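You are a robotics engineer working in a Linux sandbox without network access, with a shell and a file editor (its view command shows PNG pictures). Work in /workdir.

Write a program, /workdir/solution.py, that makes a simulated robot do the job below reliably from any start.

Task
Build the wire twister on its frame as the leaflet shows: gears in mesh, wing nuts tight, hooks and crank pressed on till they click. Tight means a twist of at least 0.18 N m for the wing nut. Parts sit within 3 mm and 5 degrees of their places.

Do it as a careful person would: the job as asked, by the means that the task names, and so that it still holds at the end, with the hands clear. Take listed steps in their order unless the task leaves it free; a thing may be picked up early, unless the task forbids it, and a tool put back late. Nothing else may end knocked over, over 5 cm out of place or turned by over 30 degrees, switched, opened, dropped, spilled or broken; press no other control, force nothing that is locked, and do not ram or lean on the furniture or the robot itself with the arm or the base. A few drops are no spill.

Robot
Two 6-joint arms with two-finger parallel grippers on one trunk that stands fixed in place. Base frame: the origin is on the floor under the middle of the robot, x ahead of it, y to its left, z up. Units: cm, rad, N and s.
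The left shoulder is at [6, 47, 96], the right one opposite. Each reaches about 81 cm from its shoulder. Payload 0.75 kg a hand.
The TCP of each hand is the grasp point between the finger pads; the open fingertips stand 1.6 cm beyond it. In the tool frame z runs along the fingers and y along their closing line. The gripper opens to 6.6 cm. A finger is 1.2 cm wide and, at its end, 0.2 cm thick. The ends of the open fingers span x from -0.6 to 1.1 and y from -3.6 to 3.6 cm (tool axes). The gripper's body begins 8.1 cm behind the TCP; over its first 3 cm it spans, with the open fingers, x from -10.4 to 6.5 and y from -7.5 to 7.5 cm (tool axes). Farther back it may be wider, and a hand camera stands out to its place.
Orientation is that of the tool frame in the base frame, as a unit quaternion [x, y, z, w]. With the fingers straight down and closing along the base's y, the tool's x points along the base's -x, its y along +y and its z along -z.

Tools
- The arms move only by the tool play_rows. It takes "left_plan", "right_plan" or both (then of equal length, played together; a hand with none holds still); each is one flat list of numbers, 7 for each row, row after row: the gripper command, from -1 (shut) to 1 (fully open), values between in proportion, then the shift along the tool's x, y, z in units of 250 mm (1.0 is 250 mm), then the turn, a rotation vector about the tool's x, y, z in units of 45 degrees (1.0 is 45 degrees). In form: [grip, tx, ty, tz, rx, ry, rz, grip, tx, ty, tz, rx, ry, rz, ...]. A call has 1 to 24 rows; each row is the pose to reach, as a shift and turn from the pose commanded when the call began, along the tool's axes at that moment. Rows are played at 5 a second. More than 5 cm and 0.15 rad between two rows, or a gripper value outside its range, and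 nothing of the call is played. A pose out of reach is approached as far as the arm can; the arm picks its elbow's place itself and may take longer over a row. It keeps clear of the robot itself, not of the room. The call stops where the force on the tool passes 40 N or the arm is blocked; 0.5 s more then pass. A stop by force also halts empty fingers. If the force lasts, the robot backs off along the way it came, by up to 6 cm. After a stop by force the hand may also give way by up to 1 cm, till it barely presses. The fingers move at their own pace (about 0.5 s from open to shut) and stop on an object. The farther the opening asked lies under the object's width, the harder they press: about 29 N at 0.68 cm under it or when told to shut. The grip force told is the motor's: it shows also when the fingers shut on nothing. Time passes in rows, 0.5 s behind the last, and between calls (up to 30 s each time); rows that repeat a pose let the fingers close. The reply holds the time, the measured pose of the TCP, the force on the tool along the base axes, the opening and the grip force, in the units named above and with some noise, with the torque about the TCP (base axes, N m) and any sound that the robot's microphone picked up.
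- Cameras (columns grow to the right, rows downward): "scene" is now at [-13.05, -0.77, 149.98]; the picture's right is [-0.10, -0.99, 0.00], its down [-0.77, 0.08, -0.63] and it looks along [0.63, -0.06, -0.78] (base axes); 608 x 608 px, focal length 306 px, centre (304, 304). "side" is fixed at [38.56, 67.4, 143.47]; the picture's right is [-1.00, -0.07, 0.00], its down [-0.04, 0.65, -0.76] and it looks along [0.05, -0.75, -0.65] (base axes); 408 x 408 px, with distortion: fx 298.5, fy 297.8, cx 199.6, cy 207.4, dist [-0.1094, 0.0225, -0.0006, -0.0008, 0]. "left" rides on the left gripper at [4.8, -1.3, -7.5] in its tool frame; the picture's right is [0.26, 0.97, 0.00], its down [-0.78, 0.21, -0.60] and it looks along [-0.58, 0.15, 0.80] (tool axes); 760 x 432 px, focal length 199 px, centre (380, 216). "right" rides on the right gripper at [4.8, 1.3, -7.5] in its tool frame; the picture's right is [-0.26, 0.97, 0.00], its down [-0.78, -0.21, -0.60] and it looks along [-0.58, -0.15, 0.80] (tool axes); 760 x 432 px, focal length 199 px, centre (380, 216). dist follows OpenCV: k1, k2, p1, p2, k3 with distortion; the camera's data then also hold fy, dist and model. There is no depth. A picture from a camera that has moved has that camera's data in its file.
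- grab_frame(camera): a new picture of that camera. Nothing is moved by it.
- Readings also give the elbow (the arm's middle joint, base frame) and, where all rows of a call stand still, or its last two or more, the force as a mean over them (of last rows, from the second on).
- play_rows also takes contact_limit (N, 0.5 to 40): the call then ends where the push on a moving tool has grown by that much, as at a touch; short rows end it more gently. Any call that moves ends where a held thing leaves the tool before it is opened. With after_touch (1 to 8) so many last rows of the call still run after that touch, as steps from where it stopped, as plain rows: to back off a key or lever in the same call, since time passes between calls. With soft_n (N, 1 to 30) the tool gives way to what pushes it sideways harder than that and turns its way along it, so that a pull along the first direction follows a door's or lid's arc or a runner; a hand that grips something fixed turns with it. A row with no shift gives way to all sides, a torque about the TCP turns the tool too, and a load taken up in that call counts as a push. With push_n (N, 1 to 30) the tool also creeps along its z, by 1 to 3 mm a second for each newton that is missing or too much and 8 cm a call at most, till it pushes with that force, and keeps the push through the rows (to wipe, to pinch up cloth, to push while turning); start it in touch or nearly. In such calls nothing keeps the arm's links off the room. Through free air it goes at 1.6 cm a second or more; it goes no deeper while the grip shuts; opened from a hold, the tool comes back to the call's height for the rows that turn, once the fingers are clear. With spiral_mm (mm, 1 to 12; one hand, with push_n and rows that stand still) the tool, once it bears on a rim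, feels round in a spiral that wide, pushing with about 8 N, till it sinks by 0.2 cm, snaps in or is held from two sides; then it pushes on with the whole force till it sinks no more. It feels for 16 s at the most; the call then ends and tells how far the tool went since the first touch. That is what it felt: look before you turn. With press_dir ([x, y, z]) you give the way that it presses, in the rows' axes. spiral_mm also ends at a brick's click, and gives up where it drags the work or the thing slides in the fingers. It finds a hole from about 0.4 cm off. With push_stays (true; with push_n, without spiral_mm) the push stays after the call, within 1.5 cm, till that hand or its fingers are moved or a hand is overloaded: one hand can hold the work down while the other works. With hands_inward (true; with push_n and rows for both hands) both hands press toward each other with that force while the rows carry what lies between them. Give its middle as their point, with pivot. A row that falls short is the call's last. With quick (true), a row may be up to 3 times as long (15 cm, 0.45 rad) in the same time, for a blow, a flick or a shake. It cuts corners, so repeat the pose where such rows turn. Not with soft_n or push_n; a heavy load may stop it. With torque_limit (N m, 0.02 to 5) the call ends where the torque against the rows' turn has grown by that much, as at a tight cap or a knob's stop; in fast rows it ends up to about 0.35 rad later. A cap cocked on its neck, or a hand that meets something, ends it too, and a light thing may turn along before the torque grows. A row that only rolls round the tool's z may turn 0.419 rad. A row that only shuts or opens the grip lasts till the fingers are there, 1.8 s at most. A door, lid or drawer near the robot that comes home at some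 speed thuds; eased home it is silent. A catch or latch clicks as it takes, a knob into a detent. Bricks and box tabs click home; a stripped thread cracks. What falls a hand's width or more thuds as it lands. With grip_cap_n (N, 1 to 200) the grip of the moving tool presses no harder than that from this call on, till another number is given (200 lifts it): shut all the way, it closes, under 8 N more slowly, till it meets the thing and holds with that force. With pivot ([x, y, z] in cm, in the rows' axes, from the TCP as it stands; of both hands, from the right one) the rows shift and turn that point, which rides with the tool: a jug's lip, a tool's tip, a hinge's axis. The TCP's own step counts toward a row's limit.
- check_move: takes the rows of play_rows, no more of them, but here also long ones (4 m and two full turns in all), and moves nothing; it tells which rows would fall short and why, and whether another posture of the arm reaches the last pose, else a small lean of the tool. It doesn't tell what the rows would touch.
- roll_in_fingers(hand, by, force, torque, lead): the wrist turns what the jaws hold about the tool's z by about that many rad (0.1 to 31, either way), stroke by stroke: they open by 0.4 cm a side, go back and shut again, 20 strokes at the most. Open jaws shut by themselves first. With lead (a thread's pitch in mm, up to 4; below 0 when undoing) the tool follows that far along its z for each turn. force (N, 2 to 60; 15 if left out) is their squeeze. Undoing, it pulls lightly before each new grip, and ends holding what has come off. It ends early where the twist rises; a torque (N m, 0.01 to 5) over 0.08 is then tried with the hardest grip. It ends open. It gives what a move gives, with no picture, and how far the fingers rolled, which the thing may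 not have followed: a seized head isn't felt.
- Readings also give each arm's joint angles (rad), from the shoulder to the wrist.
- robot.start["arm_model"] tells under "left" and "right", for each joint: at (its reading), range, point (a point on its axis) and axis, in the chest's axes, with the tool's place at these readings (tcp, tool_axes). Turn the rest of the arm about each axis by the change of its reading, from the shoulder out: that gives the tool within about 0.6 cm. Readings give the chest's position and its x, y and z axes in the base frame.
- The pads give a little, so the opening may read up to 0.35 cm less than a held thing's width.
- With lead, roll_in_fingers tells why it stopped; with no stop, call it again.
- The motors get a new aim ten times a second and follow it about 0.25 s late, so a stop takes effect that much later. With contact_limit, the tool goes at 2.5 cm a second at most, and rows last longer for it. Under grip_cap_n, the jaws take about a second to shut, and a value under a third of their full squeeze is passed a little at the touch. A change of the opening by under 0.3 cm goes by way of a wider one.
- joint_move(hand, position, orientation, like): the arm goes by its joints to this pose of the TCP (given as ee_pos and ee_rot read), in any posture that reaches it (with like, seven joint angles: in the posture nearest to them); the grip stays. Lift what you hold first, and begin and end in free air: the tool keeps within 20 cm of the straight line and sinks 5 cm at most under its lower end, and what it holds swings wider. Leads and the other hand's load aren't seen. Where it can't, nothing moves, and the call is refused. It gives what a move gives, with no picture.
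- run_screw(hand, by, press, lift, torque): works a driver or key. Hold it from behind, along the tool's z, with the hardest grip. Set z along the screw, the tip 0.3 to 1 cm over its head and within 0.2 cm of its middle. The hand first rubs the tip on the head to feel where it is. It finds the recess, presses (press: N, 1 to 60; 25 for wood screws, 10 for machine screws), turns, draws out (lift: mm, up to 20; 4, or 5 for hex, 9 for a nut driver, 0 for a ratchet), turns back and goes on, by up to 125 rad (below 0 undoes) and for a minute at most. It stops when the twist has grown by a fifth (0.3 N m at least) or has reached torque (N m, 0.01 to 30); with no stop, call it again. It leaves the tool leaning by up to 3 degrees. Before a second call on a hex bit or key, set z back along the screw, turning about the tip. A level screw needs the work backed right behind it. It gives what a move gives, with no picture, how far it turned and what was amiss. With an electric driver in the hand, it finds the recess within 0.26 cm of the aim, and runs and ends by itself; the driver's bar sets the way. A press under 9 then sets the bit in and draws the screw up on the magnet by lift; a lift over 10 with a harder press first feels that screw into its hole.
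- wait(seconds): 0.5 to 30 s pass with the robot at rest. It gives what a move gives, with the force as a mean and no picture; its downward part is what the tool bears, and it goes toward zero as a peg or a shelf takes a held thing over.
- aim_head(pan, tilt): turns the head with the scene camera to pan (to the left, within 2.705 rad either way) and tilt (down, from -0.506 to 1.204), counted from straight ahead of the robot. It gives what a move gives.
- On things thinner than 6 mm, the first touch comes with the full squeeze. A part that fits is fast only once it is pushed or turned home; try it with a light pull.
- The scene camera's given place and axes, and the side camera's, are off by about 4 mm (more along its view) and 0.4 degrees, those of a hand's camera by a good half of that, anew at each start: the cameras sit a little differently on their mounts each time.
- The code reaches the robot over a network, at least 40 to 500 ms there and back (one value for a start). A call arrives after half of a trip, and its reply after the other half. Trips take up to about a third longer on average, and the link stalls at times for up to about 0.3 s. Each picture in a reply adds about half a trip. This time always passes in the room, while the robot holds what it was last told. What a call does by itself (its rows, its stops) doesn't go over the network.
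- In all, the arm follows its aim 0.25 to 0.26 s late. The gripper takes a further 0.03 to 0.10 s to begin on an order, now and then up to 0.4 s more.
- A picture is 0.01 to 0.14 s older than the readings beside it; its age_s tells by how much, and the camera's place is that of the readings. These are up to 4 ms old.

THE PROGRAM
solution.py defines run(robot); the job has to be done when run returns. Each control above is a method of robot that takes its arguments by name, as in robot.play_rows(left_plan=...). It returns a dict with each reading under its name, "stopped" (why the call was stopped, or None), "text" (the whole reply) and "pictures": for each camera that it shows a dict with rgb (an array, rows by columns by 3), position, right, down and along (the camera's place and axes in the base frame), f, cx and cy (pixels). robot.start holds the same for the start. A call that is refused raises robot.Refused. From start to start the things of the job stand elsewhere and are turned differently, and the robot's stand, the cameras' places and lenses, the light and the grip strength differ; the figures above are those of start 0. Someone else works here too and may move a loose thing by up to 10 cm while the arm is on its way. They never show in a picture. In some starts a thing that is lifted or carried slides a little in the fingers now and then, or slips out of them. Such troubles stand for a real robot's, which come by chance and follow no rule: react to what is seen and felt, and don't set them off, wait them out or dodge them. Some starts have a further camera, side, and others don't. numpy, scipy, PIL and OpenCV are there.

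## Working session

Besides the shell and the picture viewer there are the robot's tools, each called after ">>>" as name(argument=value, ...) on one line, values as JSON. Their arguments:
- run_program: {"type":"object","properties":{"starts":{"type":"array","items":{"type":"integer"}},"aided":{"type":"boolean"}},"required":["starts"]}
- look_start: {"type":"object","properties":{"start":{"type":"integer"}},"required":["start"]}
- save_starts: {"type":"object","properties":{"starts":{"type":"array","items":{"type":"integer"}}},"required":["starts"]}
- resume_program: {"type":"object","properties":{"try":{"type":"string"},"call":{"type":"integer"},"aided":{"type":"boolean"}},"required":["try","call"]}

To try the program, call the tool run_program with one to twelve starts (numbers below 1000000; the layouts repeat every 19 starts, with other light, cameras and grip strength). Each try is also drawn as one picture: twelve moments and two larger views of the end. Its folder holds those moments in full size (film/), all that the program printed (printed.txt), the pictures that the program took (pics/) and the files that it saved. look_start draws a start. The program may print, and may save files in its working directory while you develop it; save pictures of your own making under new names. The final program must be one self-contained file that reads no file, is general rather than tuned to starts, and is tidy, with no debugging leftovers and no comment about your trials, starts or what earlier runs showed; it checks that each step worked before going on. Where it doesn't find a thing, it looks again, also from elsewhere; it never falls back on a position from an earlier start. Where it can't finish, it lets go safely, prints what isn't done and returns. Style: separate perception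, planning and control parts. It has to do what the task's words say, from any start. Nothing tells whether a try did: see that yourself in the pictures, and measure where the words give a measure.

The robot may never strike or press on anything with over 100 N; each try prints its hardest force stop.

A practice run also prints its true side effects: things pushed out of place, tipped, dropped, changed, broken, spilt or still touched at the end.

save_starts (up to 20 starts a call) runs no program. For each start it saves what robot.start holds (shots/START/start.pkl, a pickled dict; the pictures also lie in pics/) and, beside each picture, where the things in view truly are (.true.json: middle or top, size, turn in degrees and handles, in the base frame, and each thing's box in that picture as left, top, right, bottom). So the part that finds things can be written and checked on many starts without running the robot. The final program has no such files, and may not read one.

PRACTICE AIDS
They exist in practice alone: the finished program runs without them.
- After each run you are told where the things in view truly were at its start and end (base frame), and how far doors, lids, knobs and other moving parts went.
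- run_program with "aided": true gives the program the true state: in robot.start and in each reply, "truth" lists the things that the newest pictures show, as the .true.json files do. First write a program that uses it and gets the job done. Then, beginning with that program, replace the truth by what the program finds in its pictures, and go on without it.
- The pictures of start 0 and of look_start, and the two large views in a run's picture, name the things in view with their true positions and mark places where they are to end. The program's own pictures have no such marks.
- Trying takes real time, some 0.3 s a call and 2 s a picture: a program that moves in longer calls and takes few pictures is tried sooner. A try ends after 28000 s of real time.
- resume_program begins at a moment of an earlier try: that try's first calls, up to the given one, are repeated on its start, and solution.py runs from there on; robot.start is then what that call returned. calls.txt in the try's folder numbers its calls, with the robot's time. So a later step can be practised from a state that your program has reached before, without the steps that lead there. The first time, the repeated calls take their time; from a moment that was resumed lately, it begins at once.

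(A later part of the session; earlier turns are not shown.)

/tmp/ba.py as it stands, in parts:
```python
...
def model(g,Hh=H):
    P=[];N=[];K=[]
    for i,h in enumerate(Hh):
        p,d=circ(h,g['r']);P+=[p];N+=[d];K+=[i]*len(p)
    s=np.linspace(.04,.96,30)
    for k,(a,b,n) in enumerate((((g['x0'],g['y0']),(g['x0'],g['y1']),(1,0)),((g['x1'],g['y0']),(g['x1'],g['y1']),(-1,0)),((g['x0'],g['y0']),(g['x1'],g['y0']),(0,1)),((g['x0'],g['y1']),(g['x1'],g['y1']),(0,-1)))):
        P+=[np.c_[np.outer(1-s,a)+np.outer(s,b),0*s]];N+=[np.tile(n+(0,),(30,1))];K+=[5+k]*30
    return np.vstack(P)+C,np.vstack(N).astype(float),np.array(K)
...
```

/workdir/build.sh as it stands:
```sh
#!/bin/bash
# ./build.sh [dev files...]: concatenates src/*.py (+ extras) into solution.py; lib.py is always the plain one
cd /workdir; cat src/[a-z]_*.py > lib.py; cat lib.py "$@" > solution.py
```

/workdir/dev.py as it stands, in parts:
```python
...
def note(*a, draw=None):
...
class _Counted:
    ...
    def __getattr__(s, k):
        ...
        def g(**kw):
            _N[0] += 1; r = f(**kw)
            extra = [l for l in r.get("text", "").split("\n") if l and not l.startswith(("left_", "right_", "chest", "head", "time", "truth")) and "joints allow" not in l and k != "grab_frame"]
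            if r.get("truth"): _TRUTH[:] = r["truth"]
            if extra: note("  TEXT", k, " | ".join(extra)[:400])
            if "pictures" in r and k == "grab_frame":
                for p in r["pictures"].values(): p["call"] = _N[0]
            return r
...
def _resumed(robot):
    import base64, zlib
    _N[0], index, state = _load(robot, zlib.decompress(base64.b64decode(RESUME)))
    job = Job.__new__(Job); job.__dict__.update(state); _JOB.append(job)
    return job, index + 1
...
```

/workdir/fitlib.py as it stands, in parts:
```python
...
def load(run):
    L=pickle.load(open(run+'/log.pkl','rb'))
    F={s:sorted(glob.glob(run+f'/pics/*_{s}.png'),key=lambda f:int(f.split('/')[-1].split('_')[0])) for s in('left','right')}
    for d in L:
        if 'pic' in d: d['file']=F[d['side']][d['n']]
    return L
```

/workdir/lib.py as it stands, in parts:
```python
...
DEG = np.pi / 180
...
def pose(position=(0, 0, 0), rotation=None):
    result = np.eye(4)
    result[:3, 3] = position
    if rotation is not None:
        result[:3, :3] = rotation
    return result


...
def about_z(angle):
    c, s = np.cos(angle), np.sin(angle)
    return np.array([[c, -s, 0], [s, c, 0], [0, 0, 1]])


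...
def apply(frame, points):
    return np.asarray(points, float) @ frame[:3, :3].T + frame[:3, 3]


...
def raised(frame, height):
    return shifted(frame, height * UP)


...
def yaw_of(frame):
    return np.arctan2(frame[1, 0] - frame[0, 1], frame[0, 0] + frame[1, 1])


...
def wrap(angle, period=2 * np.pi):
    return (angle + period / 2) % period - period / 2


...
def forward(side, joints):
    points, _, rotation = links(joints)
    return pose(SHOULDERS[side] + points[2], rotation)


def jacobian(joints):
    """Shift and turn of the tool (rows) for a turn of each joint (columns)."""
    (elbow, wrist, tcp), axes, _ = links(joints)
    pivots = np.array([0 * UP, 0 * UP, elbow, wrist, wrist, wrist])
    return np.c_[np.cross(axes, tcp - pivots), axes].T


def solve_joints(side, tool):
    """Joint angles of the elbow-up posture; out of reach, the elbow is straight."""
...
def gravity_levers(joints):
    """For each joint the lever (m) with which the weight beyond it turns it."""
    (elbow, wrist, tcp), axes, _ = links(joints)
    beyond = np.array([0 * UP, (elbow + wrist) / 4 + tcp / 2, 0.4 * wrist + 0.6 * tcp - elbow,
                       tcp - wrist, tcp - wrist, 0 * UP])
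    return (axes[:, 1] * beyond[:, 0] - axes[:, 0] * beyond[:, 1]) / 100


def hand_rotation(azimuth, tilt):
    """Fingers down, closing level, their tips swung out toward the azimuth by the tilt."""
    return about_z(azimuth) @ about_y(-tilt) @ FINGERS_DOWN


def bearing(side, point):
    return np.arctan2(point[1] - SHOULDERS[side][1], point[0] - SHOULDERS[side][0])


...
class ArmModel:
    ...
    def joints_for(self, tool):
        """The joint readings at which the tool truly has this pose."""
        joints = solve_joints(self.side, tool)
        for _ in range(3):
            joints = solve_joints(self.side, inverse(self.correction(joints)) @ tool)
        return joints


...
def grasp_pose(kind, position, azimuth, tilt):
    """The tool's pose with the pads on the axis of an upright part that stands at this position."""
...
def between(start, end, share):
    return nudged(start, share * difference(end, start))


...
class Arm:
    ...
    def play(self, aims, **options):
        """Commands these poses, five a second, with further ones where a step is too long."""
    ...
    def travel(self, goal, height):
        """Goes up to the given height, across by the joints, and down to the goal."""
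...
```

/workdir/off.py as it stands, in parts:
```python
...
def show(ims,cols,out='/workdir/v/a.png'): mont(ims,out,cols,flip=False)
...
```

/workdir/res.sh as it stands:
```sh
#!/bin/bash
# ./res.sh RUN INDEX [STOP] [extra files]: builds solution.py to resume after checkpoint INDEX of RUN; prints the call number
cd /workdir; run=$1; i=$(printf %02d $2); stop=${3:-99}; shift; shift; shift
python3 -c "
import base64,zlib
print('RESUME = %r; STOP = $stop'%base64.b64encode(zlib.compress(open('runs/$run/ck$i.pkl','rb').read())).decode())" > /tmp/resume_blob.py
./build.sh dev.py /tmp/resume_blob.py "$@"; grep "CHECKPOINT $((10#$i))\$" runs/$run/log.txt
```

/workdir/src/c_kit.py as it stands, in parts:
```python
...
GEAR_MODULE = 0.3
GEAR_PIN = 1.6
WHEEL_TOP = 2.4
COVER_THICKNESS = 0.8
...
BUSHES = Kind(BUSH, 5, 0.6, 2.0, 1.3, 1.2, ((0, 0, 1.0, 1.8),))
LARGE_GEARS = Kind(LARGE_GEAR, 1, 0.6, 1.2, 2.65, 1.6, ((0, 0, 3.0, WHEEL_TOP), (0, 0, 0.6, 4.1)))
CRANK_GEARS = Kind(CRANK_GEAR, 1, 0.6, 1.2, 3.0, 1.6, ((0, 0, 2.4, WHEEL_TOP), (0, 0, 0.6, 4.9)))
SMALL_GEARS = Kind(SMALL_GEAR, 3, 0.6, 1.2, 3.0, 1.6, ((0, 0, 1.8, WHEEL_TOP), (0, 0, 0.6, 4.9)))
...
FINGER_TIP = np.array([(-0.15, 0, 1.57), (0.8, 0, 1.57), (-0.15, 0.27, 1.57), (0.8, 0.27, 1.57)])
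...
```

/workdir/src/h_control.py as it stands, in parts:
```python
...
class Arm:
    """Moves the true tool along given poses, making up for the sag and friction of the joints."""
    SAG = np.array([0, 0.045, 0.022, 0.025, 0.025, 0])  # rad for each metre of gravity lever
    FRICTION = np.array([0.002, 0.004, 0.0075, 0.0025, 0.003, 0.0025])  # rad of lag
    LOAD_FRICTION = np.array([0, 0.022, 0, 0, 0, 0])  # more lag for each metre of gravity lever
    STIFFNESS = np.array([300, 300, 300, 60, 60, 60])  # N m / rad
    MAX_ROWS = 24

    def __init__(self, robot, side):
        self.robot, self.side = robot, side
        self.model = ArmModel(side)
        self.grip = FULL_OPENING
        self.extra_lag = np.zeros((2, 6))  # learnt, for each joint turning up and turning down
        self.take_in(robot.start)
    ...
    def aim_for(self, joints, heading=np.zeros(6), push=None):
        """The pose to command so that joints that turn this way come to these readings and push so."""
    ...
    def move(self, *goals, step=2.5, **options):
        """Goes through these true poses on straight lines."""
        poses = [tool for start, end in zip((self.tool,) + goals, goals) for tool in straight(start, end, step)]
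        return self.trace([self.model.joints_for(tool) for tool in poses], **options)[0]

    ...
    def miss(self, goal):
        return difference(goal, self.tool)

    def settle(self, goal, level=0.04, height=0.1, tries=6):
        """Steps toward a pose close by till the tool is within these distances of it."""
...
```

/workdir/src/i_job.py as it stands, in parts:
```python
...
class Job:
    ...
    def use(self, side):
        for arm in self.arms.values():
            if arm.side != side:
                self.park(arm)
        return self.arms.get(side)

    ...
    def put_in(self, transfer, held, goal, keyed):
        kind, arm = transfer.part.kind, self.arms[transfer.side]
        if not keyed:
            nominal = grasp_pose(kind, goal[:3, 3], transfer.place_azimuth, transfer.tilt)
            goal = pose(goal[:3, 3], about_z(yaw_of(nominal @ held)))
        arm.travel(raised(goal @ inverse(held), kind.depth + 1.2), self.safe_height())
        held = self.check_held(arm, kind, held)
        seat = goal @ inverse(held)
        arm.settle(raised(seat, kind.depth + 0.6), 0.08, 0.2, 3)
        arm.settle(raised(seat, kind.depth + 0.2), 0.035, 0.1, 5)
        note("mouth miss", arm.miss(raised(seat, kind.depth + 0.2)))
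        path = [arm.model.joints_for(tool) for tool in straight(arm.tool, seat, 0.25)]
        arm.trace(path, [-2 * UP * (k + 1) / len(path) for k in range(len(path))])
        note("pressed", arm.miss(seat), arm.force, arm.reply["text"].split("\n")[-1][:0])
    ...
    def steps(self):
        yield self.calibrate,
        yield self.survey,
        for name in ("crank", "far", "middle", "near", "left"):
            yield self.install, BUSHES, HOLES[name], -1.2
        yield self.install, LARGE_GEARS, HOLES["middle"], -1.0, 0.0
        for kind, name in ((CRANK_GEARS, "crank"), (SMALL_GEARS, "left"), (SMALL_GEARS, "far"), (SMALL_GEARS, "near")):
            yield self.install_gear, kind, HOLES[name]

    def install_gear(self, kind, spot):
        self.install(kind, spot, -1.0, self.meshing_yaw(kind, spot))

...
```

```bash
cd /workdir && grep "c234" runs/013_start0/log.txt | head -1; cat > /tmp/m1.py <<'E'
import sys;sys.path.insert(0,'/workdir')
from off import *
D=pickle.load(open(f'/workdir/runs/{sys.argv[1]}/dev.pkl','rb'));a,b=int(sys.argv[2]),int(sys.argv[3])
f=lambda v:' '.join('%5.1f'%x for x in v)
for m in D['moves']:
    if a<=m['call']<=b:
        J=jacobian(m['q']);print(m['call'],m['side'][0],'n%2d'%m['n'],'step',f((m['target']-m['q0'])[:3]*1e3),'| err',f((m['target']-m['q'])*1e3),'| mm',f((J@(m['target']-m['q']))[:3]*10),'| h',f(m['heading'][:3]),'| q-aim',f((m['q']-m['aim'])[:3]*1e3),'F',f(m['F']))
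E
python3 /tmp/m1.py 013_start0 208 235
```

```text
c234   TEXT play_rows stops so far: 1, the hardest at 40 N | stopped in row 4 (right hand): the force on the tool passed its limit at 40 N (the readings are from after the stop); the commanded pose is now the measured one
209 l n 5 step  -0.0 -76.3 -161.5 | err   0.4  11.7   0.5  -5.4  -0.8   4.1 | mm  -0.6  -0.3  -8.1 | h  -0.0  -1.0  -1.0 | q-aim  -0.4  13.1   7.5 F -10.2   9.4  -0.6
211 r n16 step 214.7 1072.6 -956.3 | err  -2.2  -2.5   7.0  -1.5  -5.7   0.4 | mm   0.0  -1.7  -0.5 | h   1.0   1.0   1.0 | q-aim   2.2  25.4   0.4 F  -5.5  -2.0   0.1
213 r n 5 step -10.9 178.6 -227.5 | err  -1.1  -1.2  -5.4   1.3  -3.5   0.7 | mm   2.3   0.4   3.1 | h  -1.0   1.0   1.0 | q-aim   1.1  25.5  12.9 F  -8.3  -3.8  -1.6
215 r n 2 step  -1.5  16.4 -13.9 | err  -0.9  -8.6  17.6  -0.9 -10.6   0.4 | mm  -1.1  -1.2  -0.0 | h  -1.0   1.0  -1.0 | q-aim   0.9  32.9 -10.1 F   8.6   3.8  -2.1
216 r n 2 step  -0.9  -8.6  17.6 | err  -0.9   1.6   6.6  -0.1  -5.6   2.2 | mm  -0.7  -0.9  -3.0 | h  -0.9  -1.0   1.0 | q-aim   0.9  22.7   0.9 F -14.1  -6.0   0.3
217 r n 2 step  -0.9   1.6   6.6 | err  -0.3   0.6  -5.2  -1.7  -3.3   5.2 | mm   1.9   0.3   1.8 | h  -0.9   1.0   1.0 | q-aim   0.3  23.7  12.6 F  -3.6  -0.3  -2.2
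218 r n 3 step  -0.3  24.3   0.1 | err  -0.3   3.1  -3.7  -1.4  -2.7  -2.2 | mm   1.1   0.0  -0.4 | h  -0.3   1.0   0.1 | q-aim   0.3  21.3  11.1 F   2.3   1.2  -0.9
219 r n 2 step  -0.3   3.1  -3.7 | err  -0.5  -6.1   4.3   2.6  -4.5  -2.4 | mm   0.6   0.3   2.8 | h  -0.3   1.0  -1.0 | q-aim   0.5  30.5   3.1 F  18.0   7.6  -2.2
220 r n 2 step  -0.5  -6.1   4.3 | err  -0.0  -1.0   4.6  -0.9  -5.1  -2.1 | mm  -0.1  -0.2  -0.6 | h  -0.5  -1.0   1.0 | q-aim   0.0  25.4   2.8 F -10.6  -3.5  -1.5
221 r n 2 step  -0.0   3.1   5.1 | err  -0.4  -6.9  12.3   1.5  -1.5   4.7 | mm  -1.8  -0.8   0.1 | h  -0.0   1.0   1.0 | q-aim   0.4  31.3  -4.9 F   8.1   3.2  -1.9
222 r n 2 step  -0.4  -6.9  12.3 | err   0.1  -4.2   4.5  -0.7   6.6  -1.9 | mm  -1.6  -0.7   0.5 | h  -0.4  -1.0   1.0 | q-aim  -0.1  28.5   2.8 F  10.6   3.9  -0.5
223 r n 2 step   0.1  -4.2   4.5 | err   0.2   3.6  -4.5   3.9   6.8  -2.2 | mm  -0.8   0.4  -1.3 | h   0.1  -1.0   1.0 | q-aim  -0.2  20.7  11.9 F  -0.7  -1.9  -1.2
224 r n 2 step   0.2   3.6  -4.5 | err   0.1   4.4   1.5  -1.2  -7.4  -1.6 | mm   0.2   0.0  -2.8 | h   0.2   1.0  -1.0 | q-aim  -0.1  20.0   5.9 F   2.8   1.5   1.3
226 r n 4 step  -0.0 -34.1  -8.8 | err   0.3   2.5   4.5  -1.5  -4.7   2.1 | mm  -0.6  -0.3  -2.9 | h  -0.0  -1.0  -1.0 | q-aim  -0.3  21.8   3.0 F  -3.6  -1.4  -0.7
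227 r n15 step 411.5 236.3 -520.3 | err   0.4  14.5 -41.4  -3.6  20.4  -4.7 | mm   1.9   0.9   4.3 | h   1.0  -1.0   1.0 | q-aim  -0.4  10.6  48.8 F  11.6  11.6  -1.7
229 r n 2 step   0.4   6.3  -4.8 | err   0.0   6.7  16.2  -2.3 -11.5   0.8 | mm  -0.9  -1.3  -9.5 | h   0.4   1.0  -1.0 | q-aim  -0.0  18.4  -8.8 F -12.9 -13.5   2.1
230 r n 3 step   0.0   6.7  16.2 | err   1.9  25.5  41.7  -5.0 -24.8   4.9 | mm  -3.9  -2.8 -30.5 | h   0.0   1.0   1.0 | q-aim  -1.9  -0.4 -34.2 F -23.0 -23.2   7.2
231 r n 6 step   1.9  25.5  41.7 | err   0.3  27.5  31.8  -2.2 -22.5   7.6 | mm  -2.9  -2.7 -28.5 | h   1.0   1.0   1.0 | q-aim  -0.3  -2.4 -24.4 F -21.2 -21.8   7.0
232 r n 6 step   0.3  29.1  41.9 | err  -1.1   6.2 -47.3   3.3  31.6 -12.0 | mm   2.4   1.3  10.9 | h   0.3   1.0   1.0 | q-aim   1.1  18.8  54.7 F  17.3  17.6  -6.6
233 r n 3 step  -1.1   6.2 -47.3 | err   1.6   8.6   4.9  -2.9  -4.8   2.7 | mm  -1.2  -0.3  -7.1 | h  -1.0   1.0  -1.0 | q-aim  -1.6  16.4   2.5 F  -9.9 -10.7   0.6
234 r n 3 step   1.6   8.6   4.9 | err   1.0  10.0  29.7  -3.6  -9.9   8.5 | mm  -3.3  -3.1 -16.8 | h   1.0   1.0   1.0 | q-aim   0.0   0.0   0.0 F   7.7   8.2  -2.4
235 r n15 step   1.0  24.5  60.7 | err  -1.4  28.7 -18.1   9.5  27.2  -7.0 | mm  -4.0  -4.0 -14.8 | h   1.0   1.0   1.0 | q-aim  -1.3 -36.3  15.4 F   8.7   9.3   9.5
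```

```bash
cd /workdir && cat > /tmp/m2.py <<'E'
import sys;sys.path.insert(0,'/workdir')
from off import *
D=pickle.load(open(f'/workdir/runs/{sys.argv[1]}/dev.pkl','rb'));a,b=int(sys.argv[2]),int(sys.argv[3])
f=lambda v:' '.join('%6.3f'%x for x in v)
for m in D['moves']:
    if a<=m['call']<=b:
        print(m['call'],m['side'][0],'n%2d'%m['n'],'t%.1f'%m['t'],'target',f(m['target']),'| aim',f(m['aim'][1:3]),'| q',f(m['q'][1:3]),'| lag',np.round(m['lag'][:,1:3].ravel()*1e3))
E
python3 /tmp/m2.py 013_start0 226 235; python3 /tmp/m2.py 013_start0 101 111;  python3 /tmp/m2.py 013_start3 322 334; grep TEXT runs/013_start3/log.txt | cut -c1-330 | head
```

```text
226 r n 4 t517.8 target  0.383  0.976  0.874 -0.033  0.850  0.166 | aim  0.951  0.867 | q  0.973  0.870 | lag [-1. -3.  4.  3.]
227 r n15 t522.0 target  0.794  1.209  0.349 -0.281  1.269  0.851 | aim  1.184  0.342 | q  1.195  0.391 | lag [-1. -3.  4.  3.]
229 r n 2 t524.4 target  0.794  1.201  0.386 -0.283  1.241  0.856 | aim  1.176  0.378 | q  1.194  0.370 | lag [-1. -3.  4.  3.]
230 r n 3 t526.3 target  0.794  1.201  0.386 -0.283  1.241  0.856 | aim  1.176  0.378 | q  1.176  0.344 | lag [ 2. -3.  4. -0.]
231 r n 6 t528.7 target  0.794  1.201  0.386 -0.283  1.241  0.856 | aim  1.176  0.378 | q  1.174  0.354 | lag [ 6.  0.  4. -0.]
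232 r n 6 t531.2 target  0.794  1.203  0.396 -0.284  1.230  0.860 | aim  1.178  0.389 | q  1.196  0.443 | lag [ 9.  4.  4. -0.]
233 r n 3 t533.1 target  0.794  1.203  0.396 -0.284  1.230  0.860 | aim  1.178  0.389 | q  1.194  0.391 | lag [12.  0.  4. -0.]
234 r n 3 t534.4 target  0.794  1.203  0.396 -0.284  1.230  0.860 | aim  1.193  0.366 | q  1.193  0.366 | lag [12.  0.  4. -4.]
235 r n15 t538.5 target  0.794  1.217  0.427 -0.289  1.187  0.875 | aim  1.225  0.430 | q  1.188  0.445 | lag [12.  0.  4. -4.]
101 r n 4 t275.1 target  1.075  0.934  1.020  0.029  0.692  0.020 | aim  0.910  1.013 | q  0.939  1.007 | lag [  3. -10.   1.   3.]
102 r n18 t280.1 target  0.645  1.065  0.725  0.032  0.857  0.015 | aim  1.040  0.718 | q  1.079  0.701 | lag [  3. -10.   1.   3.]
104 r n 2 t282.2 target  0.644  1.074  0.730  0.032  0.844  0.015 | aim  1.049  0.722 | q  1.080  0.716 | lag [  3. -10.   1.   3.]
105 r n 2 t283.9 target  0.644  1.074  0.730  0.032  0.844  0.015 | aim  1.049  0.722 | q  1.067  0.742 | lag [ 3. -6.  5.  3.]
106 r n 2 t285.5 target  0.644  1.080  0.731  0.032  0.836  0.015 | aim  1.055  0.724 | q  1.070  0.746 | lag [  3. -10.   1.   3.]
107 r n 2 t287.2 target  0.644  1.080  0.731  0.032  0.836  0.015 | aim  1.055  0.724 | q  1.078  0.734 | lag [  6. -10.   1.   7.]
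108 r n 2 t288.9 target  0.644  1.080  0.731  0.032  0.836  0.015 | aim  1.055  0.724 | q  1.087  0.726 | lag [  8. -10.   1.   9.]
109 r n 2 t290.5 target  0.644  1.080  0.731  0.032  0.836  0.015 | aim  1.055  0.724 | q  1.081  0.736 | lag [  4. -10.   1.   5.]
110 r n 2 t292.2 target  0.644  1.080  0.731  0.032  0.836  0.015 | aim  1.055  0.724 | q  1.074  0.731 | lag [  4. -10.   2.   5.]
111 r n 9 t295.1 target  0.644  1.103  0.734  0.032  0.811  0.015 | aim  1.102  0.726 | q  1.102  0.735 | lag [  4. -10.  -1.   5.]
322 r n 4 t721.2 target  0.592  0.564  1.728 -0.701  0.515  1.238 | aim  0.545  1.722 | q  0.566  1.721 | lag [ 2. -7. -1.  7.]
324 r n29 t728.9 target  0.474  1.314  0.196  0.581  1.486 -1.217 | aim  1.283  0.203 | q  1.207  0.334 | lag [ 2. -7. -1.  7.]
326 r n 8 t732.0 target  0.474  1.323  0.196  0.583  1.480 -1.225 | aim  1.292  0.203 | q  1.235  0.321 | lag [ 2. -7. -1.  7.]
327 r n 7 t734.6 target  0.474  1.323  0.196  0.583  1.480 -1.225 | aim  1.292  0.203 | q  1.228  0.356 | lag [ 5. -7. -1. 11.]
328 r n 7 t737.2 target  0.474  1.323  0.196  0.583  1.480 -1.225 | aim  1.292  0.203 | q  1.216  0.360 | lag [ 9. -7. -1. 12.]
329 r n 7 t739.8 target  0.474  1.330  0.196  0.583  1.475 -1.228 | aim  1.298  0.203 | q  1.236  0.342 | lag [12. -7. -1. 12.]
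330 r n 7 t742.4 target  0.474  1.330  0.196  0.583  1.475 -1.228 | aim  1.298  0.203 | q  1.209  0.373 | lag [12. -7. -1. 12.]
331 r n 7 t745.0 target  0.474  1.330  0.196  0.583  1.475 -1.228 | aim  1.298  0.203 | q  1.207  0.377 | lag [12. -7. -1. 12.]
332 r n 7 t747.6 target  0.474  1.330  0.196  0.583  1.475 -1.228 | aim  1.298  0.203 | q  1.215  0.362 | lag [12. -7. -1. 12.]
333 r n 7 t750.2 target  0.474  1.330  0.196  0.583  1.475 -1.228 | aim  1.298  0.203 | q  1.214  0.364 | lag [12. -7. -1. 12.]
334 r n22 t753.2 target  0.474  1.357  0.196  0.586  1.451 -1.243 | aim  1.341  0.220 | q  1.191  0.414 | lag [12. -7. -1. 12.]
c334   TEXT play_rows right hand out of reach, approached as far as the arm can: row 12 (row 12: joint 2 at its end (1 is at the shoulder); short by 0.4 cm and 0.0 rad)
```

```bash
cd /workdir && python3 - <<'E'
p='src/c_kit.py';s=open(p).read()
s=s.replace('GEAR_PIN = 1.6\nWHEEL_TOP = 2.4','GEAR_PIN = 1.4\nWHEEL_TOP = 2.2')
s=s.replace('1.2, 2.65, 1.6,','1.2, 2.5, GEAR_PIN,').replace('1.2, 3.0, 1.6,','1.2, 2.9, GEAR_PIN,')
open(p,'w').write(s)
p='src/i_job.py';s=open(p).read()
s=s.replace('''        if not keyed:
            nominal = grasp_pose(kind, goal[:3, 3], transfer.place_azimuth, transfer.tilt)
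            goal = pose(goal[:3, 3], about_z(yaw_of(nominal @ held)))
''','''        wanted = yaw_of(grasp_pose(kind, goal[:3, 3], transfer.place_azimuth, transfer.tilt) @ held)
        goal = pose(goal[:3, 3], about_z(wanted + (wrap(yaw_of(goal) - wanted, kind.shape.period) if keyed else 0)))
''').replace('-1.0, 0.0','-0.8, 0.0').replace('spot, -1.0,','spot, -0.8,')
open(p,'w').write(s)
p='dev.py';s=open(p).read()
s=s.replace('"time", "truth"))','"time", "truth", "stops so far"))')
open(p,'w').write(s)
E
cat > /tmp/x1.py <<'E'
def experiment(robot):
    job,_=_resumed(robot); rng=np.random.default_rng(0); out=[]
    arm=job.use("right"); arm.grip=0
    for spot,tilt in (((56,-4,86),24),((45,-25,84),5)):
        arm.travel(pose(spot,hand_rotation(bearing("right",spot),tilt*DEG)),92)
        home=arm.joints.copy()
        for k in range(70):
            q0=arm.joints.copy(); lev=gravity_levers(q0); h=arm.FRICTION+arm.LOAD_FRICTION*np.abs(lev)
            off=rng.uniform(-1.6,1.6,6)*h*[2,1,1.3,2,2,2]+0.15*(home-q0)
            rows=int(rng.choice([4,12]))
            aim=forward("right",q0-arm.SAG*lev+off); t0=arm.reply["time"]; r0=arm.read
            arm.play([between(arm.aim,aim,s) for s in (.34,.67)]+[aim]*rows)
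            out.append(dict(spot=spot,q0=q0,off=off,rows=rows,q=arm.joints.copy(),r0=r0,r=arm.read,dt=arm.reply["time"]-t0,h=h,F=arm.force,M=arm.reply["right_moment"]))
    print({k:v for k,v in arm.reply.items() if k.startswith("right")})
    _pk.dump(out,open("x.pkl","wb"))
E
./res.sh 013_start0 0 99 /tmp/x1.py
```

```text
c35 CHECKPOINT 0
```

>>> resume_program(try="013_start0", call=35)

```text
start 0: the program ran to its end; ended at 472 s after 142 calls; force stops 0; side effects: none; picture: runs/014_start0/film.png
truly, at the start (base frame, cm): flanged bush middle [35.6, 25.4, 75.5], turned -86.0 degrees; flanged bush middle [36.0, 20.4, 75.5], turned -86.0 degrees; flanged bush middle [36.4, 15.5, 75.5], turned -86.0 degrees; flanged bush middle [36.7, 10.5, 75.5], turned -86.0 degrees; flanged bush middle [37.1, 5.5, 75.5], turned -86.0 degrees; large gear middle [67.1, -22.8, 76.6], turned -85.0 degrees; small gear middle [57.2, -22.3, 77.0], turned -85.0 degrees; small gear middle [61.1, -27.8, 77.0], turned -85.0 degrees; small gear middle [58.2, -33.8, 77.0], turned -85.0 degrees; crank gear middle [67.8, -31.6, 77.0], turned -85.0 degrees; spacer sleeve middle [46.9, 29.6, 75.1], turned -109.0 degrees; spacer sleeve middle [51.8, 22.5, 75.1], turned -58.0 degrees; gear cover middle [62.8, 15.4, 75.2], turned -93.0 degrees; wing nut middle [42.2, -22.3, 75.0], turned -79.0 degrees; wing nut middle [46.2, -18.9, 75.0], turned -93.0 degrees; wire hook middle [47.6, -40.6, 76.1], turned -94.0 degrees
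truly, at the end (base frame, cm): flanged bush middle [35.6, 25.4, 75.5], turned -86.0 degrees; flanged bush middle [36.0, 20.4, 75.5], turned -86.0 degrees; flanged bush middle [36.4, 15.5, 75.5], turned -86.0 degrees; flanged bush middle [36.7, 10.5, 75.5], turned -86.0 degrees; flanged bush middle [37.1, 5.5, 75.5], turned -86.0 degrees; large gear middle [67.1, -22.8, 76.6], turned -85.0 degrees; small gear middle [57.2, -22.3, 77.0], turned -85.0 degrees; small gear middle [61.1, -27.8, 77.0], turned -85.0 degrees; small gear middle [58.2, -33.8, 77.0], turned -85.0 degrees; crank gear middle [67.8, -31.6, 77.0], turned -85.0 degrees; spacer sleeve middle [46.9, 29.6, 75.1], turned -109.0 degrees; spacer sleeve middle [51.8, 22.5, 75.1], turned -58.0 degrees; gear cover middle [62.8, 15.4, 75.2], turned -93.0 degrees; wing nut middle [42.2, -22.3, 75.0], turned -79.0 degrees; wing nut middle [46.2, -18.9, 75.0], turned -93.0 degrees; wire hook middle [47.6, -40.6, 76.1], turned -94.0 degrees
{'right_ee_pos': [45.16, -25.26, 83.91], 'right_ee_rot': [-0.235, 0.971, 0.022, 0.039], 'right_ft_force': [-2.6, -1.9, 2.4], 'right_mean force': [-1.52, -1.22, 2.06], 'right_moment': [0.01, 0.07, -0.04], 'right_opening': 0.0, 'right_grip_force': 22.2, 'right_joint angles': [0.497, 0.442, 0.0, 1.723, 0.03, 0.892, 0.003], 'right_elbow': [21.92, -38.42, 120.51], "right joints allow a turn about the tool's z of": [2.967, -2.967]}
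```

```bash
cd /workdir && cat > plot.py <<'E'
import cv2,numpy as np
COL=[(200,0,0),(0,0,220),(0,150,0),(0,140,220),(160,0,160),(90,90,90)]
def plot(series,title='',w=330,h=240,lines=False,xl=None,yl=None):
    im=np.full((h,w,3),255,'u1');X=np.concatenate([s[0] for s in series]);Y=np.concatenate([s[1] for s in series])
    x0,x1=xl or (X.min(),X.max());y0,y1=yl or (Y.min(),Y.max());x1+=1e-9;y1+=1e-9
    P=lambda x,y:(int(34+(x-x0)/(x1-x0)*(w-42)),int(h-18-(y-y0)/(y1-y0)*(h-34)))
    def ticks(a,b):
        s=10**np.floor(np.log10((b-a)/4));s*=[1,2,2,5,5,5,5,10,10,10,10][int((b-a)/4/s)-1] if (b-a)/4/s>1.3 else 1
        return np.arange(np.ceil(a/s),b/s)*s
    for x in ticks(x0,x1): cv2.line(im,P(x,y0),P(x,y1),(150,)*3 if x==0 else (225,)*3);cv2.putText(im,'%g'%round(x,4),(P(x,y0)[0]-8,h-4),0,.33,(0,0,0))
    for y in ticks(y0,y1): cv2.line(im,P(x0,y),P(x1,y),(150,)*3 if y==0 else (225,)*3);cv2.putText(im,'%g'%round(y,4),(1,P(x0,y)[1]+3),0,.33,(0,0,0))
    for k,s in enumerate(series):
        pts=[P(x,y) for x,y in zip(*s[:2])]
        for p in pts: cv2.circle(im,p,1 if lines else 2,COL[k%6],-1)
        if lines: cv2.polylines(im,[np.array(pts)],False,COL[k%6])
    cv2.putText(im,title,(40,11),0,.4,(0,0,0));return im
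E
cat > /tmp/p1.py <<'E'
import sys;sys.path.insert(0,'/workdir')
from off import *;from plot import plot
D=pickle.load(open('/workdir/runs/014_start0/x.pkl','rb'));ims=[]
for j in range(6):
  for part in (D[:70],D[70:]):
    ims.append(plot([(np.array([d['off'][j] for d in part if d['rows']==r])*1e3,np.array([(d['q']-d['q0'])[j] for d in part if d['rows']==r])*1e3) for r in (4,12)],'joint %d h=%.1f'%(j,part[0]['h'][j]*1e3)))
show(ims,4)
E
python3 /tmp/p1.py; tail -3 runs/014_start0/calls.txt
```

```text
175 468.6 s play_rows
176 470.5 s play_rows
177 472.4 s play_rows
```

View /workdir/v/a.png

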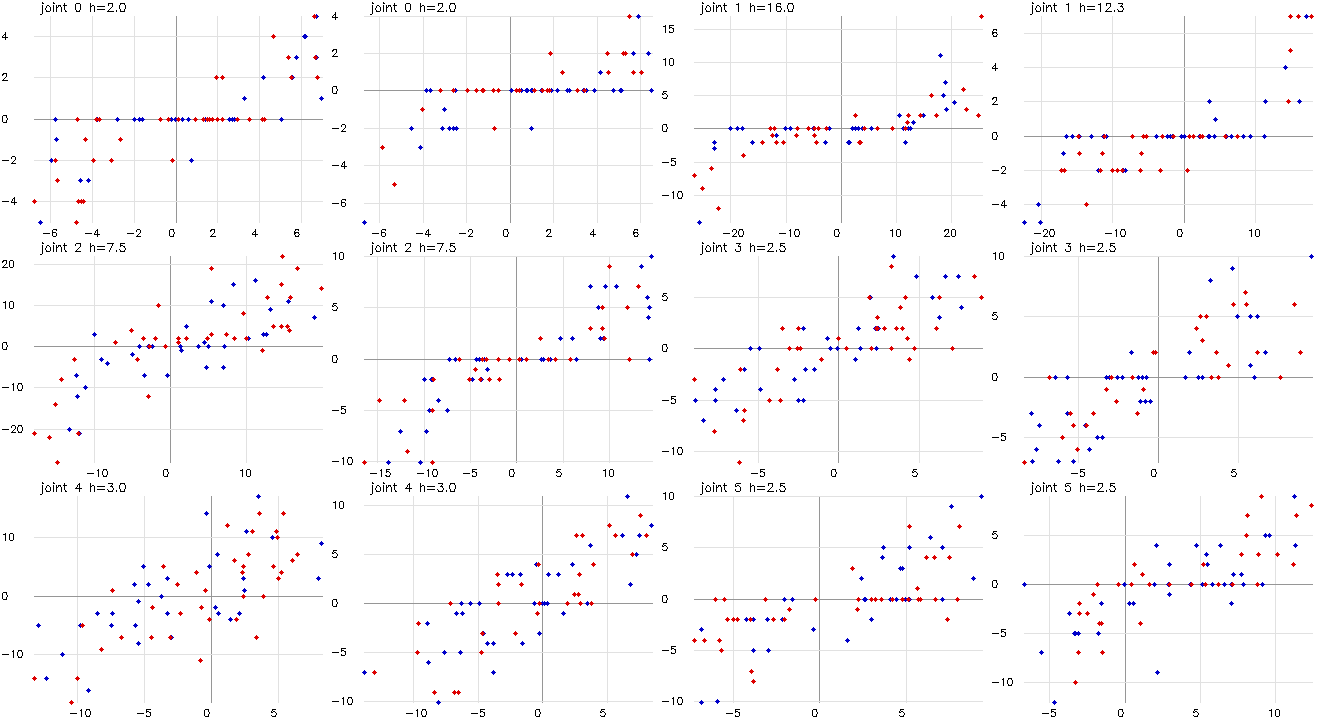

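```bash
cd /workdir && cat > /tmp/p2.py <<'E'
import sys;sys.path.insert(0,'/workdir')
from off import *;from plot import plot
D=pickle.load(open('/workdir/runs/014_start0/x.pkl','rb'));ims=[]
for part in (D[:70],D[70:]):
    r=np.array([d['q']-d['q0']-d['off'] for d in part])*1e3;off=np.array([d['off'] for d in part])*1e3
    print(part[0]['q0']);print(np.corrcoef(np.c_[r[1:],r[:-1,[2,4]],off[1:,1]].T)[[2,3,4]].round(2))
    k=np.arange(len(r))
    ims+=[plot([(k,r[:,2]),(k,r[:,4])],'elbow, pitch: q-aim',w=660,lines=True),plot([(r[:,2],r[:,4])],'elbow vs pitch'),plot([(r[:,3],r[:,5])],'3 vs 5')]
    F=np.array([jacobian(d['q'])[:3].T@d['F']/100+jacobian(d['q'])[3:].T@np.array(d['M']) for d in part])
    ims+=[plot([(r[:,1],F[:,1])],'sh torque vs q-aim',w=660),plot([(r[:,2],F[:,2])],'el torque'),plot([(r[:,4],F[:,4]),(r[:,5],F[:,5])],'pitch, roll torque')]
    print([np.polyfit(r[:,j],F[:,j],1)[0].round(4)*1e3 for j in range(6)])
cv2.imwrite('v/a.png',np.vstack([np.hstack(ims[i:i+3]) for i in range(0,12,3)]))
E
python3 /tmp/p2.py
```

```text
[0.7  0.95 0.75 0.03 1.   0.02]
[[-0.02 -0.24  1.   -0.08 -0.74  0.    0.32 -0.1   0.14]
 [-0.12  0.08 -0.08  1.   -0.06 -0.39 -0.15  0.14 -0.04]
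 [ 0.1   0.09 -0.74 -0.06  1.   -0.04 -0.03 -0.1  -0.04]]
[np.float64(38.3), np.float64(9.2), np.float64(-15.2), np.float64(5.3), np.float64(162.3), np.float64(3.7)]
[0.5  0.43 1.73 0.03 0.87 0.02]
[[-0.06 -0.06  1.    0.01 -0.17 -0.13 -0.27  0.1   0.03]
 [-0.27  0.1   0.01  1.    0.03 -0.34 -0.02  0.1  -0.1 ]
 [ 0.12  0.26 -0.17  0.03  1.    0.21 -0.22 -0.   -0.23]]
[np.float64(29.1), np.float64(76.8), np.float64(254.30000000000004), np.float64(6.3), np.float64(18.1), np.float64(3.6)]
```

View /workdir/v/a.png

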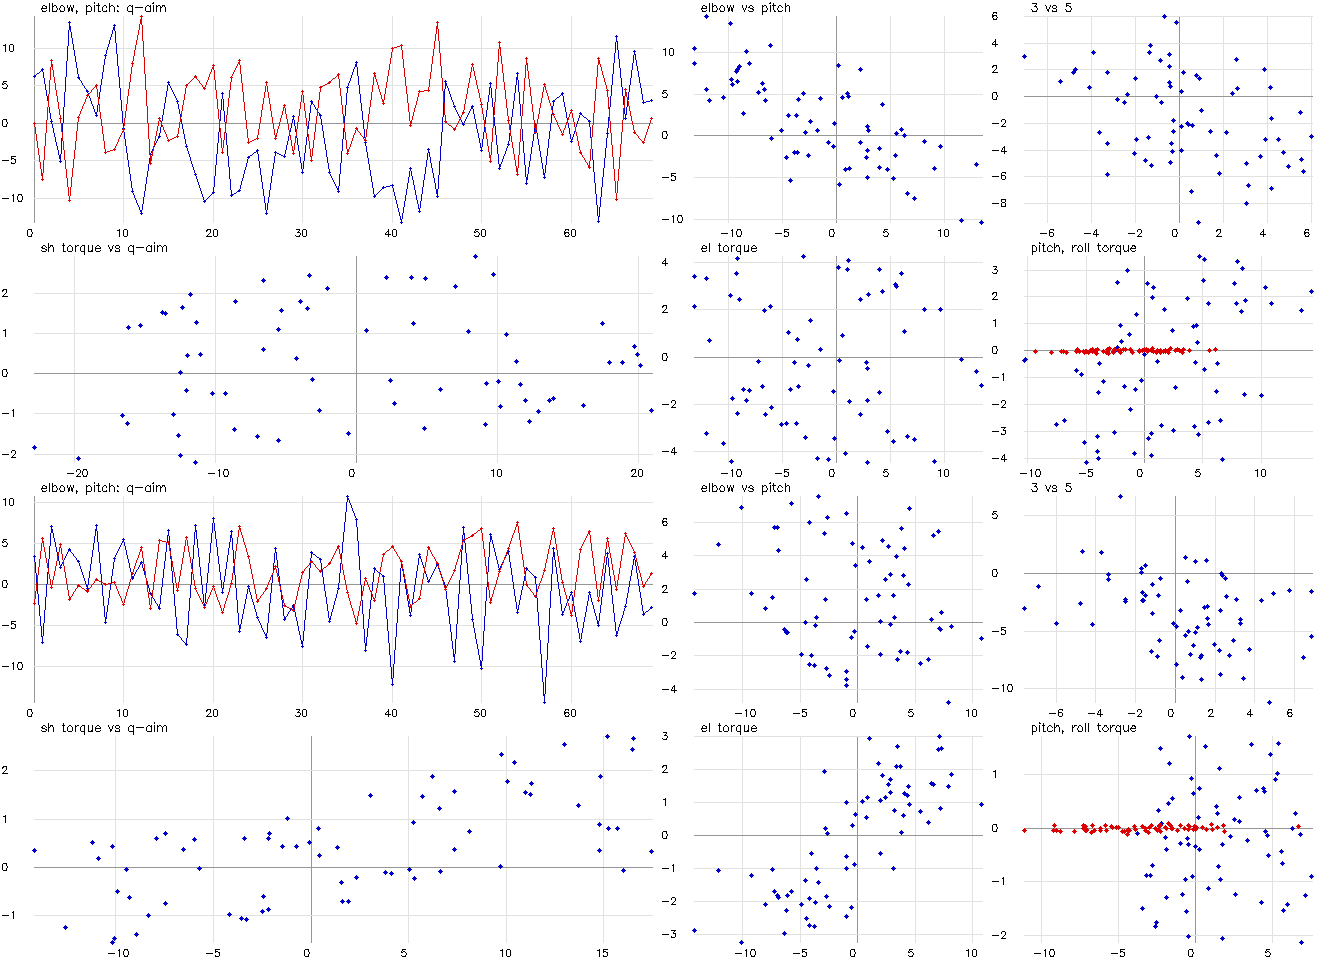

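```bash
cd /workdir && cat > /tmp/p3.py <<'E'
import sys;sys.path.insert(0,'/workdir')
from off import *;from plot import plot
D=pickle.load(open('/workdir/runs/014_start0/x.pkl','rb'));ims=[]
for part in (D[:70],D[70:]):
    aim=np.array([d['q0']+d['off'] for d in part])*1e3;q=np.array([d['q'] for d in part])*1e3;q0=np.array([d['q0'] for d in part])*1e3
    r=(q-aim)[1:];da=np.diff(aim,axis=0);off=(aim-q0)[1:]
    for j in (2,3,4,5):
        for name,X in (('da',da),('da+off',np.c_[da,off[:,j]])):
            A=np.c_[X,np.ones(len(X))];c,*_=np.linalg.lstsq(A,r[:,j],rcond=None)
            print(j,name,c.round(2),'sd %.1f -> %.1f'%(r[:,j].std(),(r[:,j]-A@c).std()))
    # torque readings
    T=np.array([jacobian(d['q']).T@np.r_[d['F']/100,0,0,0]+jacobian(d['q'])[3:].T@np.array(d['M']) for d in part])[1:]
    print(np.corrcoef(np.c_[T[:,:3],r[:,:3],(q-q0)[1:,:3]].T)[:3].round(2))
E
python3 /tmp/p3.py
```

```text
2 da [ 0.11  0.07 -0.12 -0.15 -0.24 -0.12 -1.44] sd 6.6 -> 6.3
2 da+off [ 0.23  0.08  0.29 -0.25 -0.07 -0.18 -0.49 -0.66] sd 6.6 -> 5.7
3 da [-0.09  0.    0.07 -0.26  0.02  0.01  0.29] sd 2.9 -> 2.4
3 da+off [-0.12  0.    0.07 -0.07  0.03  0.02 -0.25  0.24] sd 2.9 -> 2.4
4 da [-0.09 -0.05 -0.1   0.11 -0.07  0.07  1.77] sd 5.4 -> 5.2
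4 da+off [-0.08 -0.06 -0.11  0.1  -0.14  0.07  0.12  1.99] sd 5.4 -> 5.2
5 da [ 0.09 -0.   -0.02 -0.11  0.02 -0.35 -1.49] sd 3.4 -> 2.8
5 da+off [ 0.09 -0.01 -0.03 -0.08  0.   -0.09 -0.37 -0.99] sd 3.4 -> 2.6
[[ 1.    0.38  0.53  0.51 -0.31 -0.14 -0.4   0.22 -0.37]
 [ 0.38  1.    0.77  0.19  0.06 -0.04 -0.24 -0.08 -0.51]
 [ 0.53  0.77  1.    0.09 -0.56 -0.05 -0.1   0.34 -0.48]]
2 da [ 0.14  0.07 -0.37 -0.01  0.09 -0.02 -0.41] sd 5.3 -> 3.0
2 da+off [ 0.08  0.08  0.02  0.02  0.06 -0.05 -0.59 -0.25] sd 5.3 -> 2.0
3 da [ 0.   -0.02 -0.02 -0.28  0.01 -0.04  0.47] sd 3.1 -> 2.5
3 da+off [-0.01 -0.01 -0.03 -0.05  0.   -0.02 -0.34  0.33] sd 3.1 -> 2.4
4 da [-0.12 -0.1  -0.05  0.04 -0.28 -0.02  1.54] sd 3.2 -> 2.4
4 da+off [-0.11 -0.11 -0.05  0.03 -0.15 -0.01 -0.16  1.32] sd 3.2 -> 2.4
5 da [-0.05  0.03 -0.02  0.   -0.05 -0.29 -3.5 ] sd 3.3 -> 2.7
5 da+off [-0.08  0.03 -0.02  0.04 -0.07 -0.1  -0.28 -2.55] sd 3.3 -> 2.6
[[ 1.    0.24  0.31  0.58  0.04  0.2  -0.61  0.14 -0.23]
 [ 0.24  1.    0.54  0.06  0.65  0.63 -0.16 -0.46 -0.72]
 [ 0.31  0.54  1.    0.02 -0.26  0.78 -0.13  0.19 -0.64]]
```

```bash
cd /workdir && sed -i 's/STIFFNESS = np.array(\[300, 300, 300, 60, 60, 60\])/STIFFNESS = np.array([43, 265, 227, 10.4, 37, 10.4])/' src/h_control.py && cat > /tmp/x1.py <<'E'
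def experiment(robot):
    job,_=_resumed(robot); out=[]
    arm=job.use("right"); arm.grip=0
    for xy,tilt,daz in (((2.5,-7.5),20,0),((-3,3),33,0),((-3,-5.5),20,35)):
        spot=apply(job.frame,(*xy,0)); R=hand_rotation(bearing("right",spot)+daz*DEG,tilt*DEG)
        goal=pose(spot-R@FINGER_TIP[1]*[1,1,1],R)
        arm.travel(raised(goal,1.0),88); arm.settle(raised(goal,0.3),0.1,0.2,3)
        q=arm.model.joints_for(goal)
        last=np.zeros(3)
        for F in ((0,0,-1),(0,0,-3),(0,0,-6),(0,0,-12),(0,0,-20),(1,-1,-20),(-1,1,-20),(2,2,-20),(-2,-2,-20),(0,0,-12),(0,0,-6),(0,0,0)):
            F=np.array(F,float)
            arm.play([arm.aim_for(q,np.array([0,1,0,0,0,0.]),last+(F-last)*s) for s in (.25,.5,.75,1,1,1,1)]); last=F
            lev=gravity_levers(q); d=solve_joints("right",arm.aim)+arm.SAG*lev-arm.joints
            T=jacobian(arm.joints).T@np.r_[arm.force/100,arm.reply["right_moment"]*np.ones(3)/100*100]
            T=jacobian(arm.joints)[:3].T@arm.force/100+jacobian(arm.joints)[3:].T@np.array(arm.reply["right_moment"])
            note(list(F),arm.miss(goal),arm.force,list(arm.reply["right_moment"]),"d",list(d*1e3),"T",list(T))
        arm.move(raised(goal,3))
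E
./res.sh 013_start0 0 99 /tmp/x1.py
```

```text
c35 CHECKPOINT 0
```

>>> resume_program(try="013_start0", call=35)

```text
start 0: the program ran to its end; ended at 194 s after 47 calls; force stops 0; side effects: none; picture: runs/015_start0/film.png
truly, at the start (base frame, cm): flanged bush middle [35.6, 25.4, 75.5], turned -86.0 degrees; flanged bush middle [36.0, 20.4, 75.5], turned -86.0 degrees; flanged bush middle [36.4, 15.5, 75.5], turned -86.0 degrees; flanged bush middle [36.7, 10.5, 75.5], turned -86.0 degrees; flanged bush middle [37.1, 5.5, 75.5], turned -86.0 degrees; large gear middle [67.1, -22.8, 76.6], turned -85.0 degrees; small gear middle [57.2, -22.3, 77.0], turned -85.0 degrees; small gear middle [61.1, -27.8, 77.0], turned -85.0 degrees; small gear middle [58.2, -33.8, 77.0], turned -85.0 degrees; crank gear middle [67.8, -31.6, 77.0], turned -85.0 degrees; spacer sleeve middle [46.9, 29.6, 75.1], turned -109.0 degrees; spacer sleeve middle [51.8, 22.5, 75.1], turned -58.0 degrees; gear cover middle [62.8, 15.4, 75.2], turned -93.0 degrees; wing nut middle [42.2, -22.3, 75.0], turned -79.0 degrees; wing nut middle [46.2, -18.9, 75.0], turned -93.0 degrees; wire hook middle [47.6, -40.6, 76.1], turned -94.0 degrees
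truly, at the end (base frame, cm): flanged bush middle [35.6, 25.4, 75.5], turned -86.0 degrees; flanged bush middle [36.0, 20.4, 75.5], turned -86.0 degrees; flanged bush middle [36.4, 15.5, 75.5], turned -86.0 degrees; flanged bush middle [36.7, 10.5, 75.5], turned -86.0 degrees; flanged bush middle [37.1, 5.5, 75.5], turned -86.0 degrees; large gear middle [67.1, -22.8, 76.6], turned -85.0 degrees; small gear middle [57.2, -22.3, 77.0], turned -85.0 degrees; small gear middle [61.1, -27.8, 77.0], turned -85.0 degrees; small gear middle [58.2, -33.8, 77.0], turned -85.0 degrees; crank gear middle [67.8, -31.6, 77.0], turned -85.0 degrees; spacer sleeve middle [46.9, 29.6, 75.1], turned -109.0 degrees; spacer sleeve middle [51.8, 22.5, 75.1], turned -58.0 degrees; gear cover middle [62.8, 15.4, 75.2], turned -93.0 degrees; wing nut middle [42.2, -22.3, 75.0], turned -79.0 degrees; wing nut middle [46.2, -18.9, 75.0], turned -93.0 degrees; wire hook middle [47.6, -40.6, 76.1], turned -94.0 degrees
```

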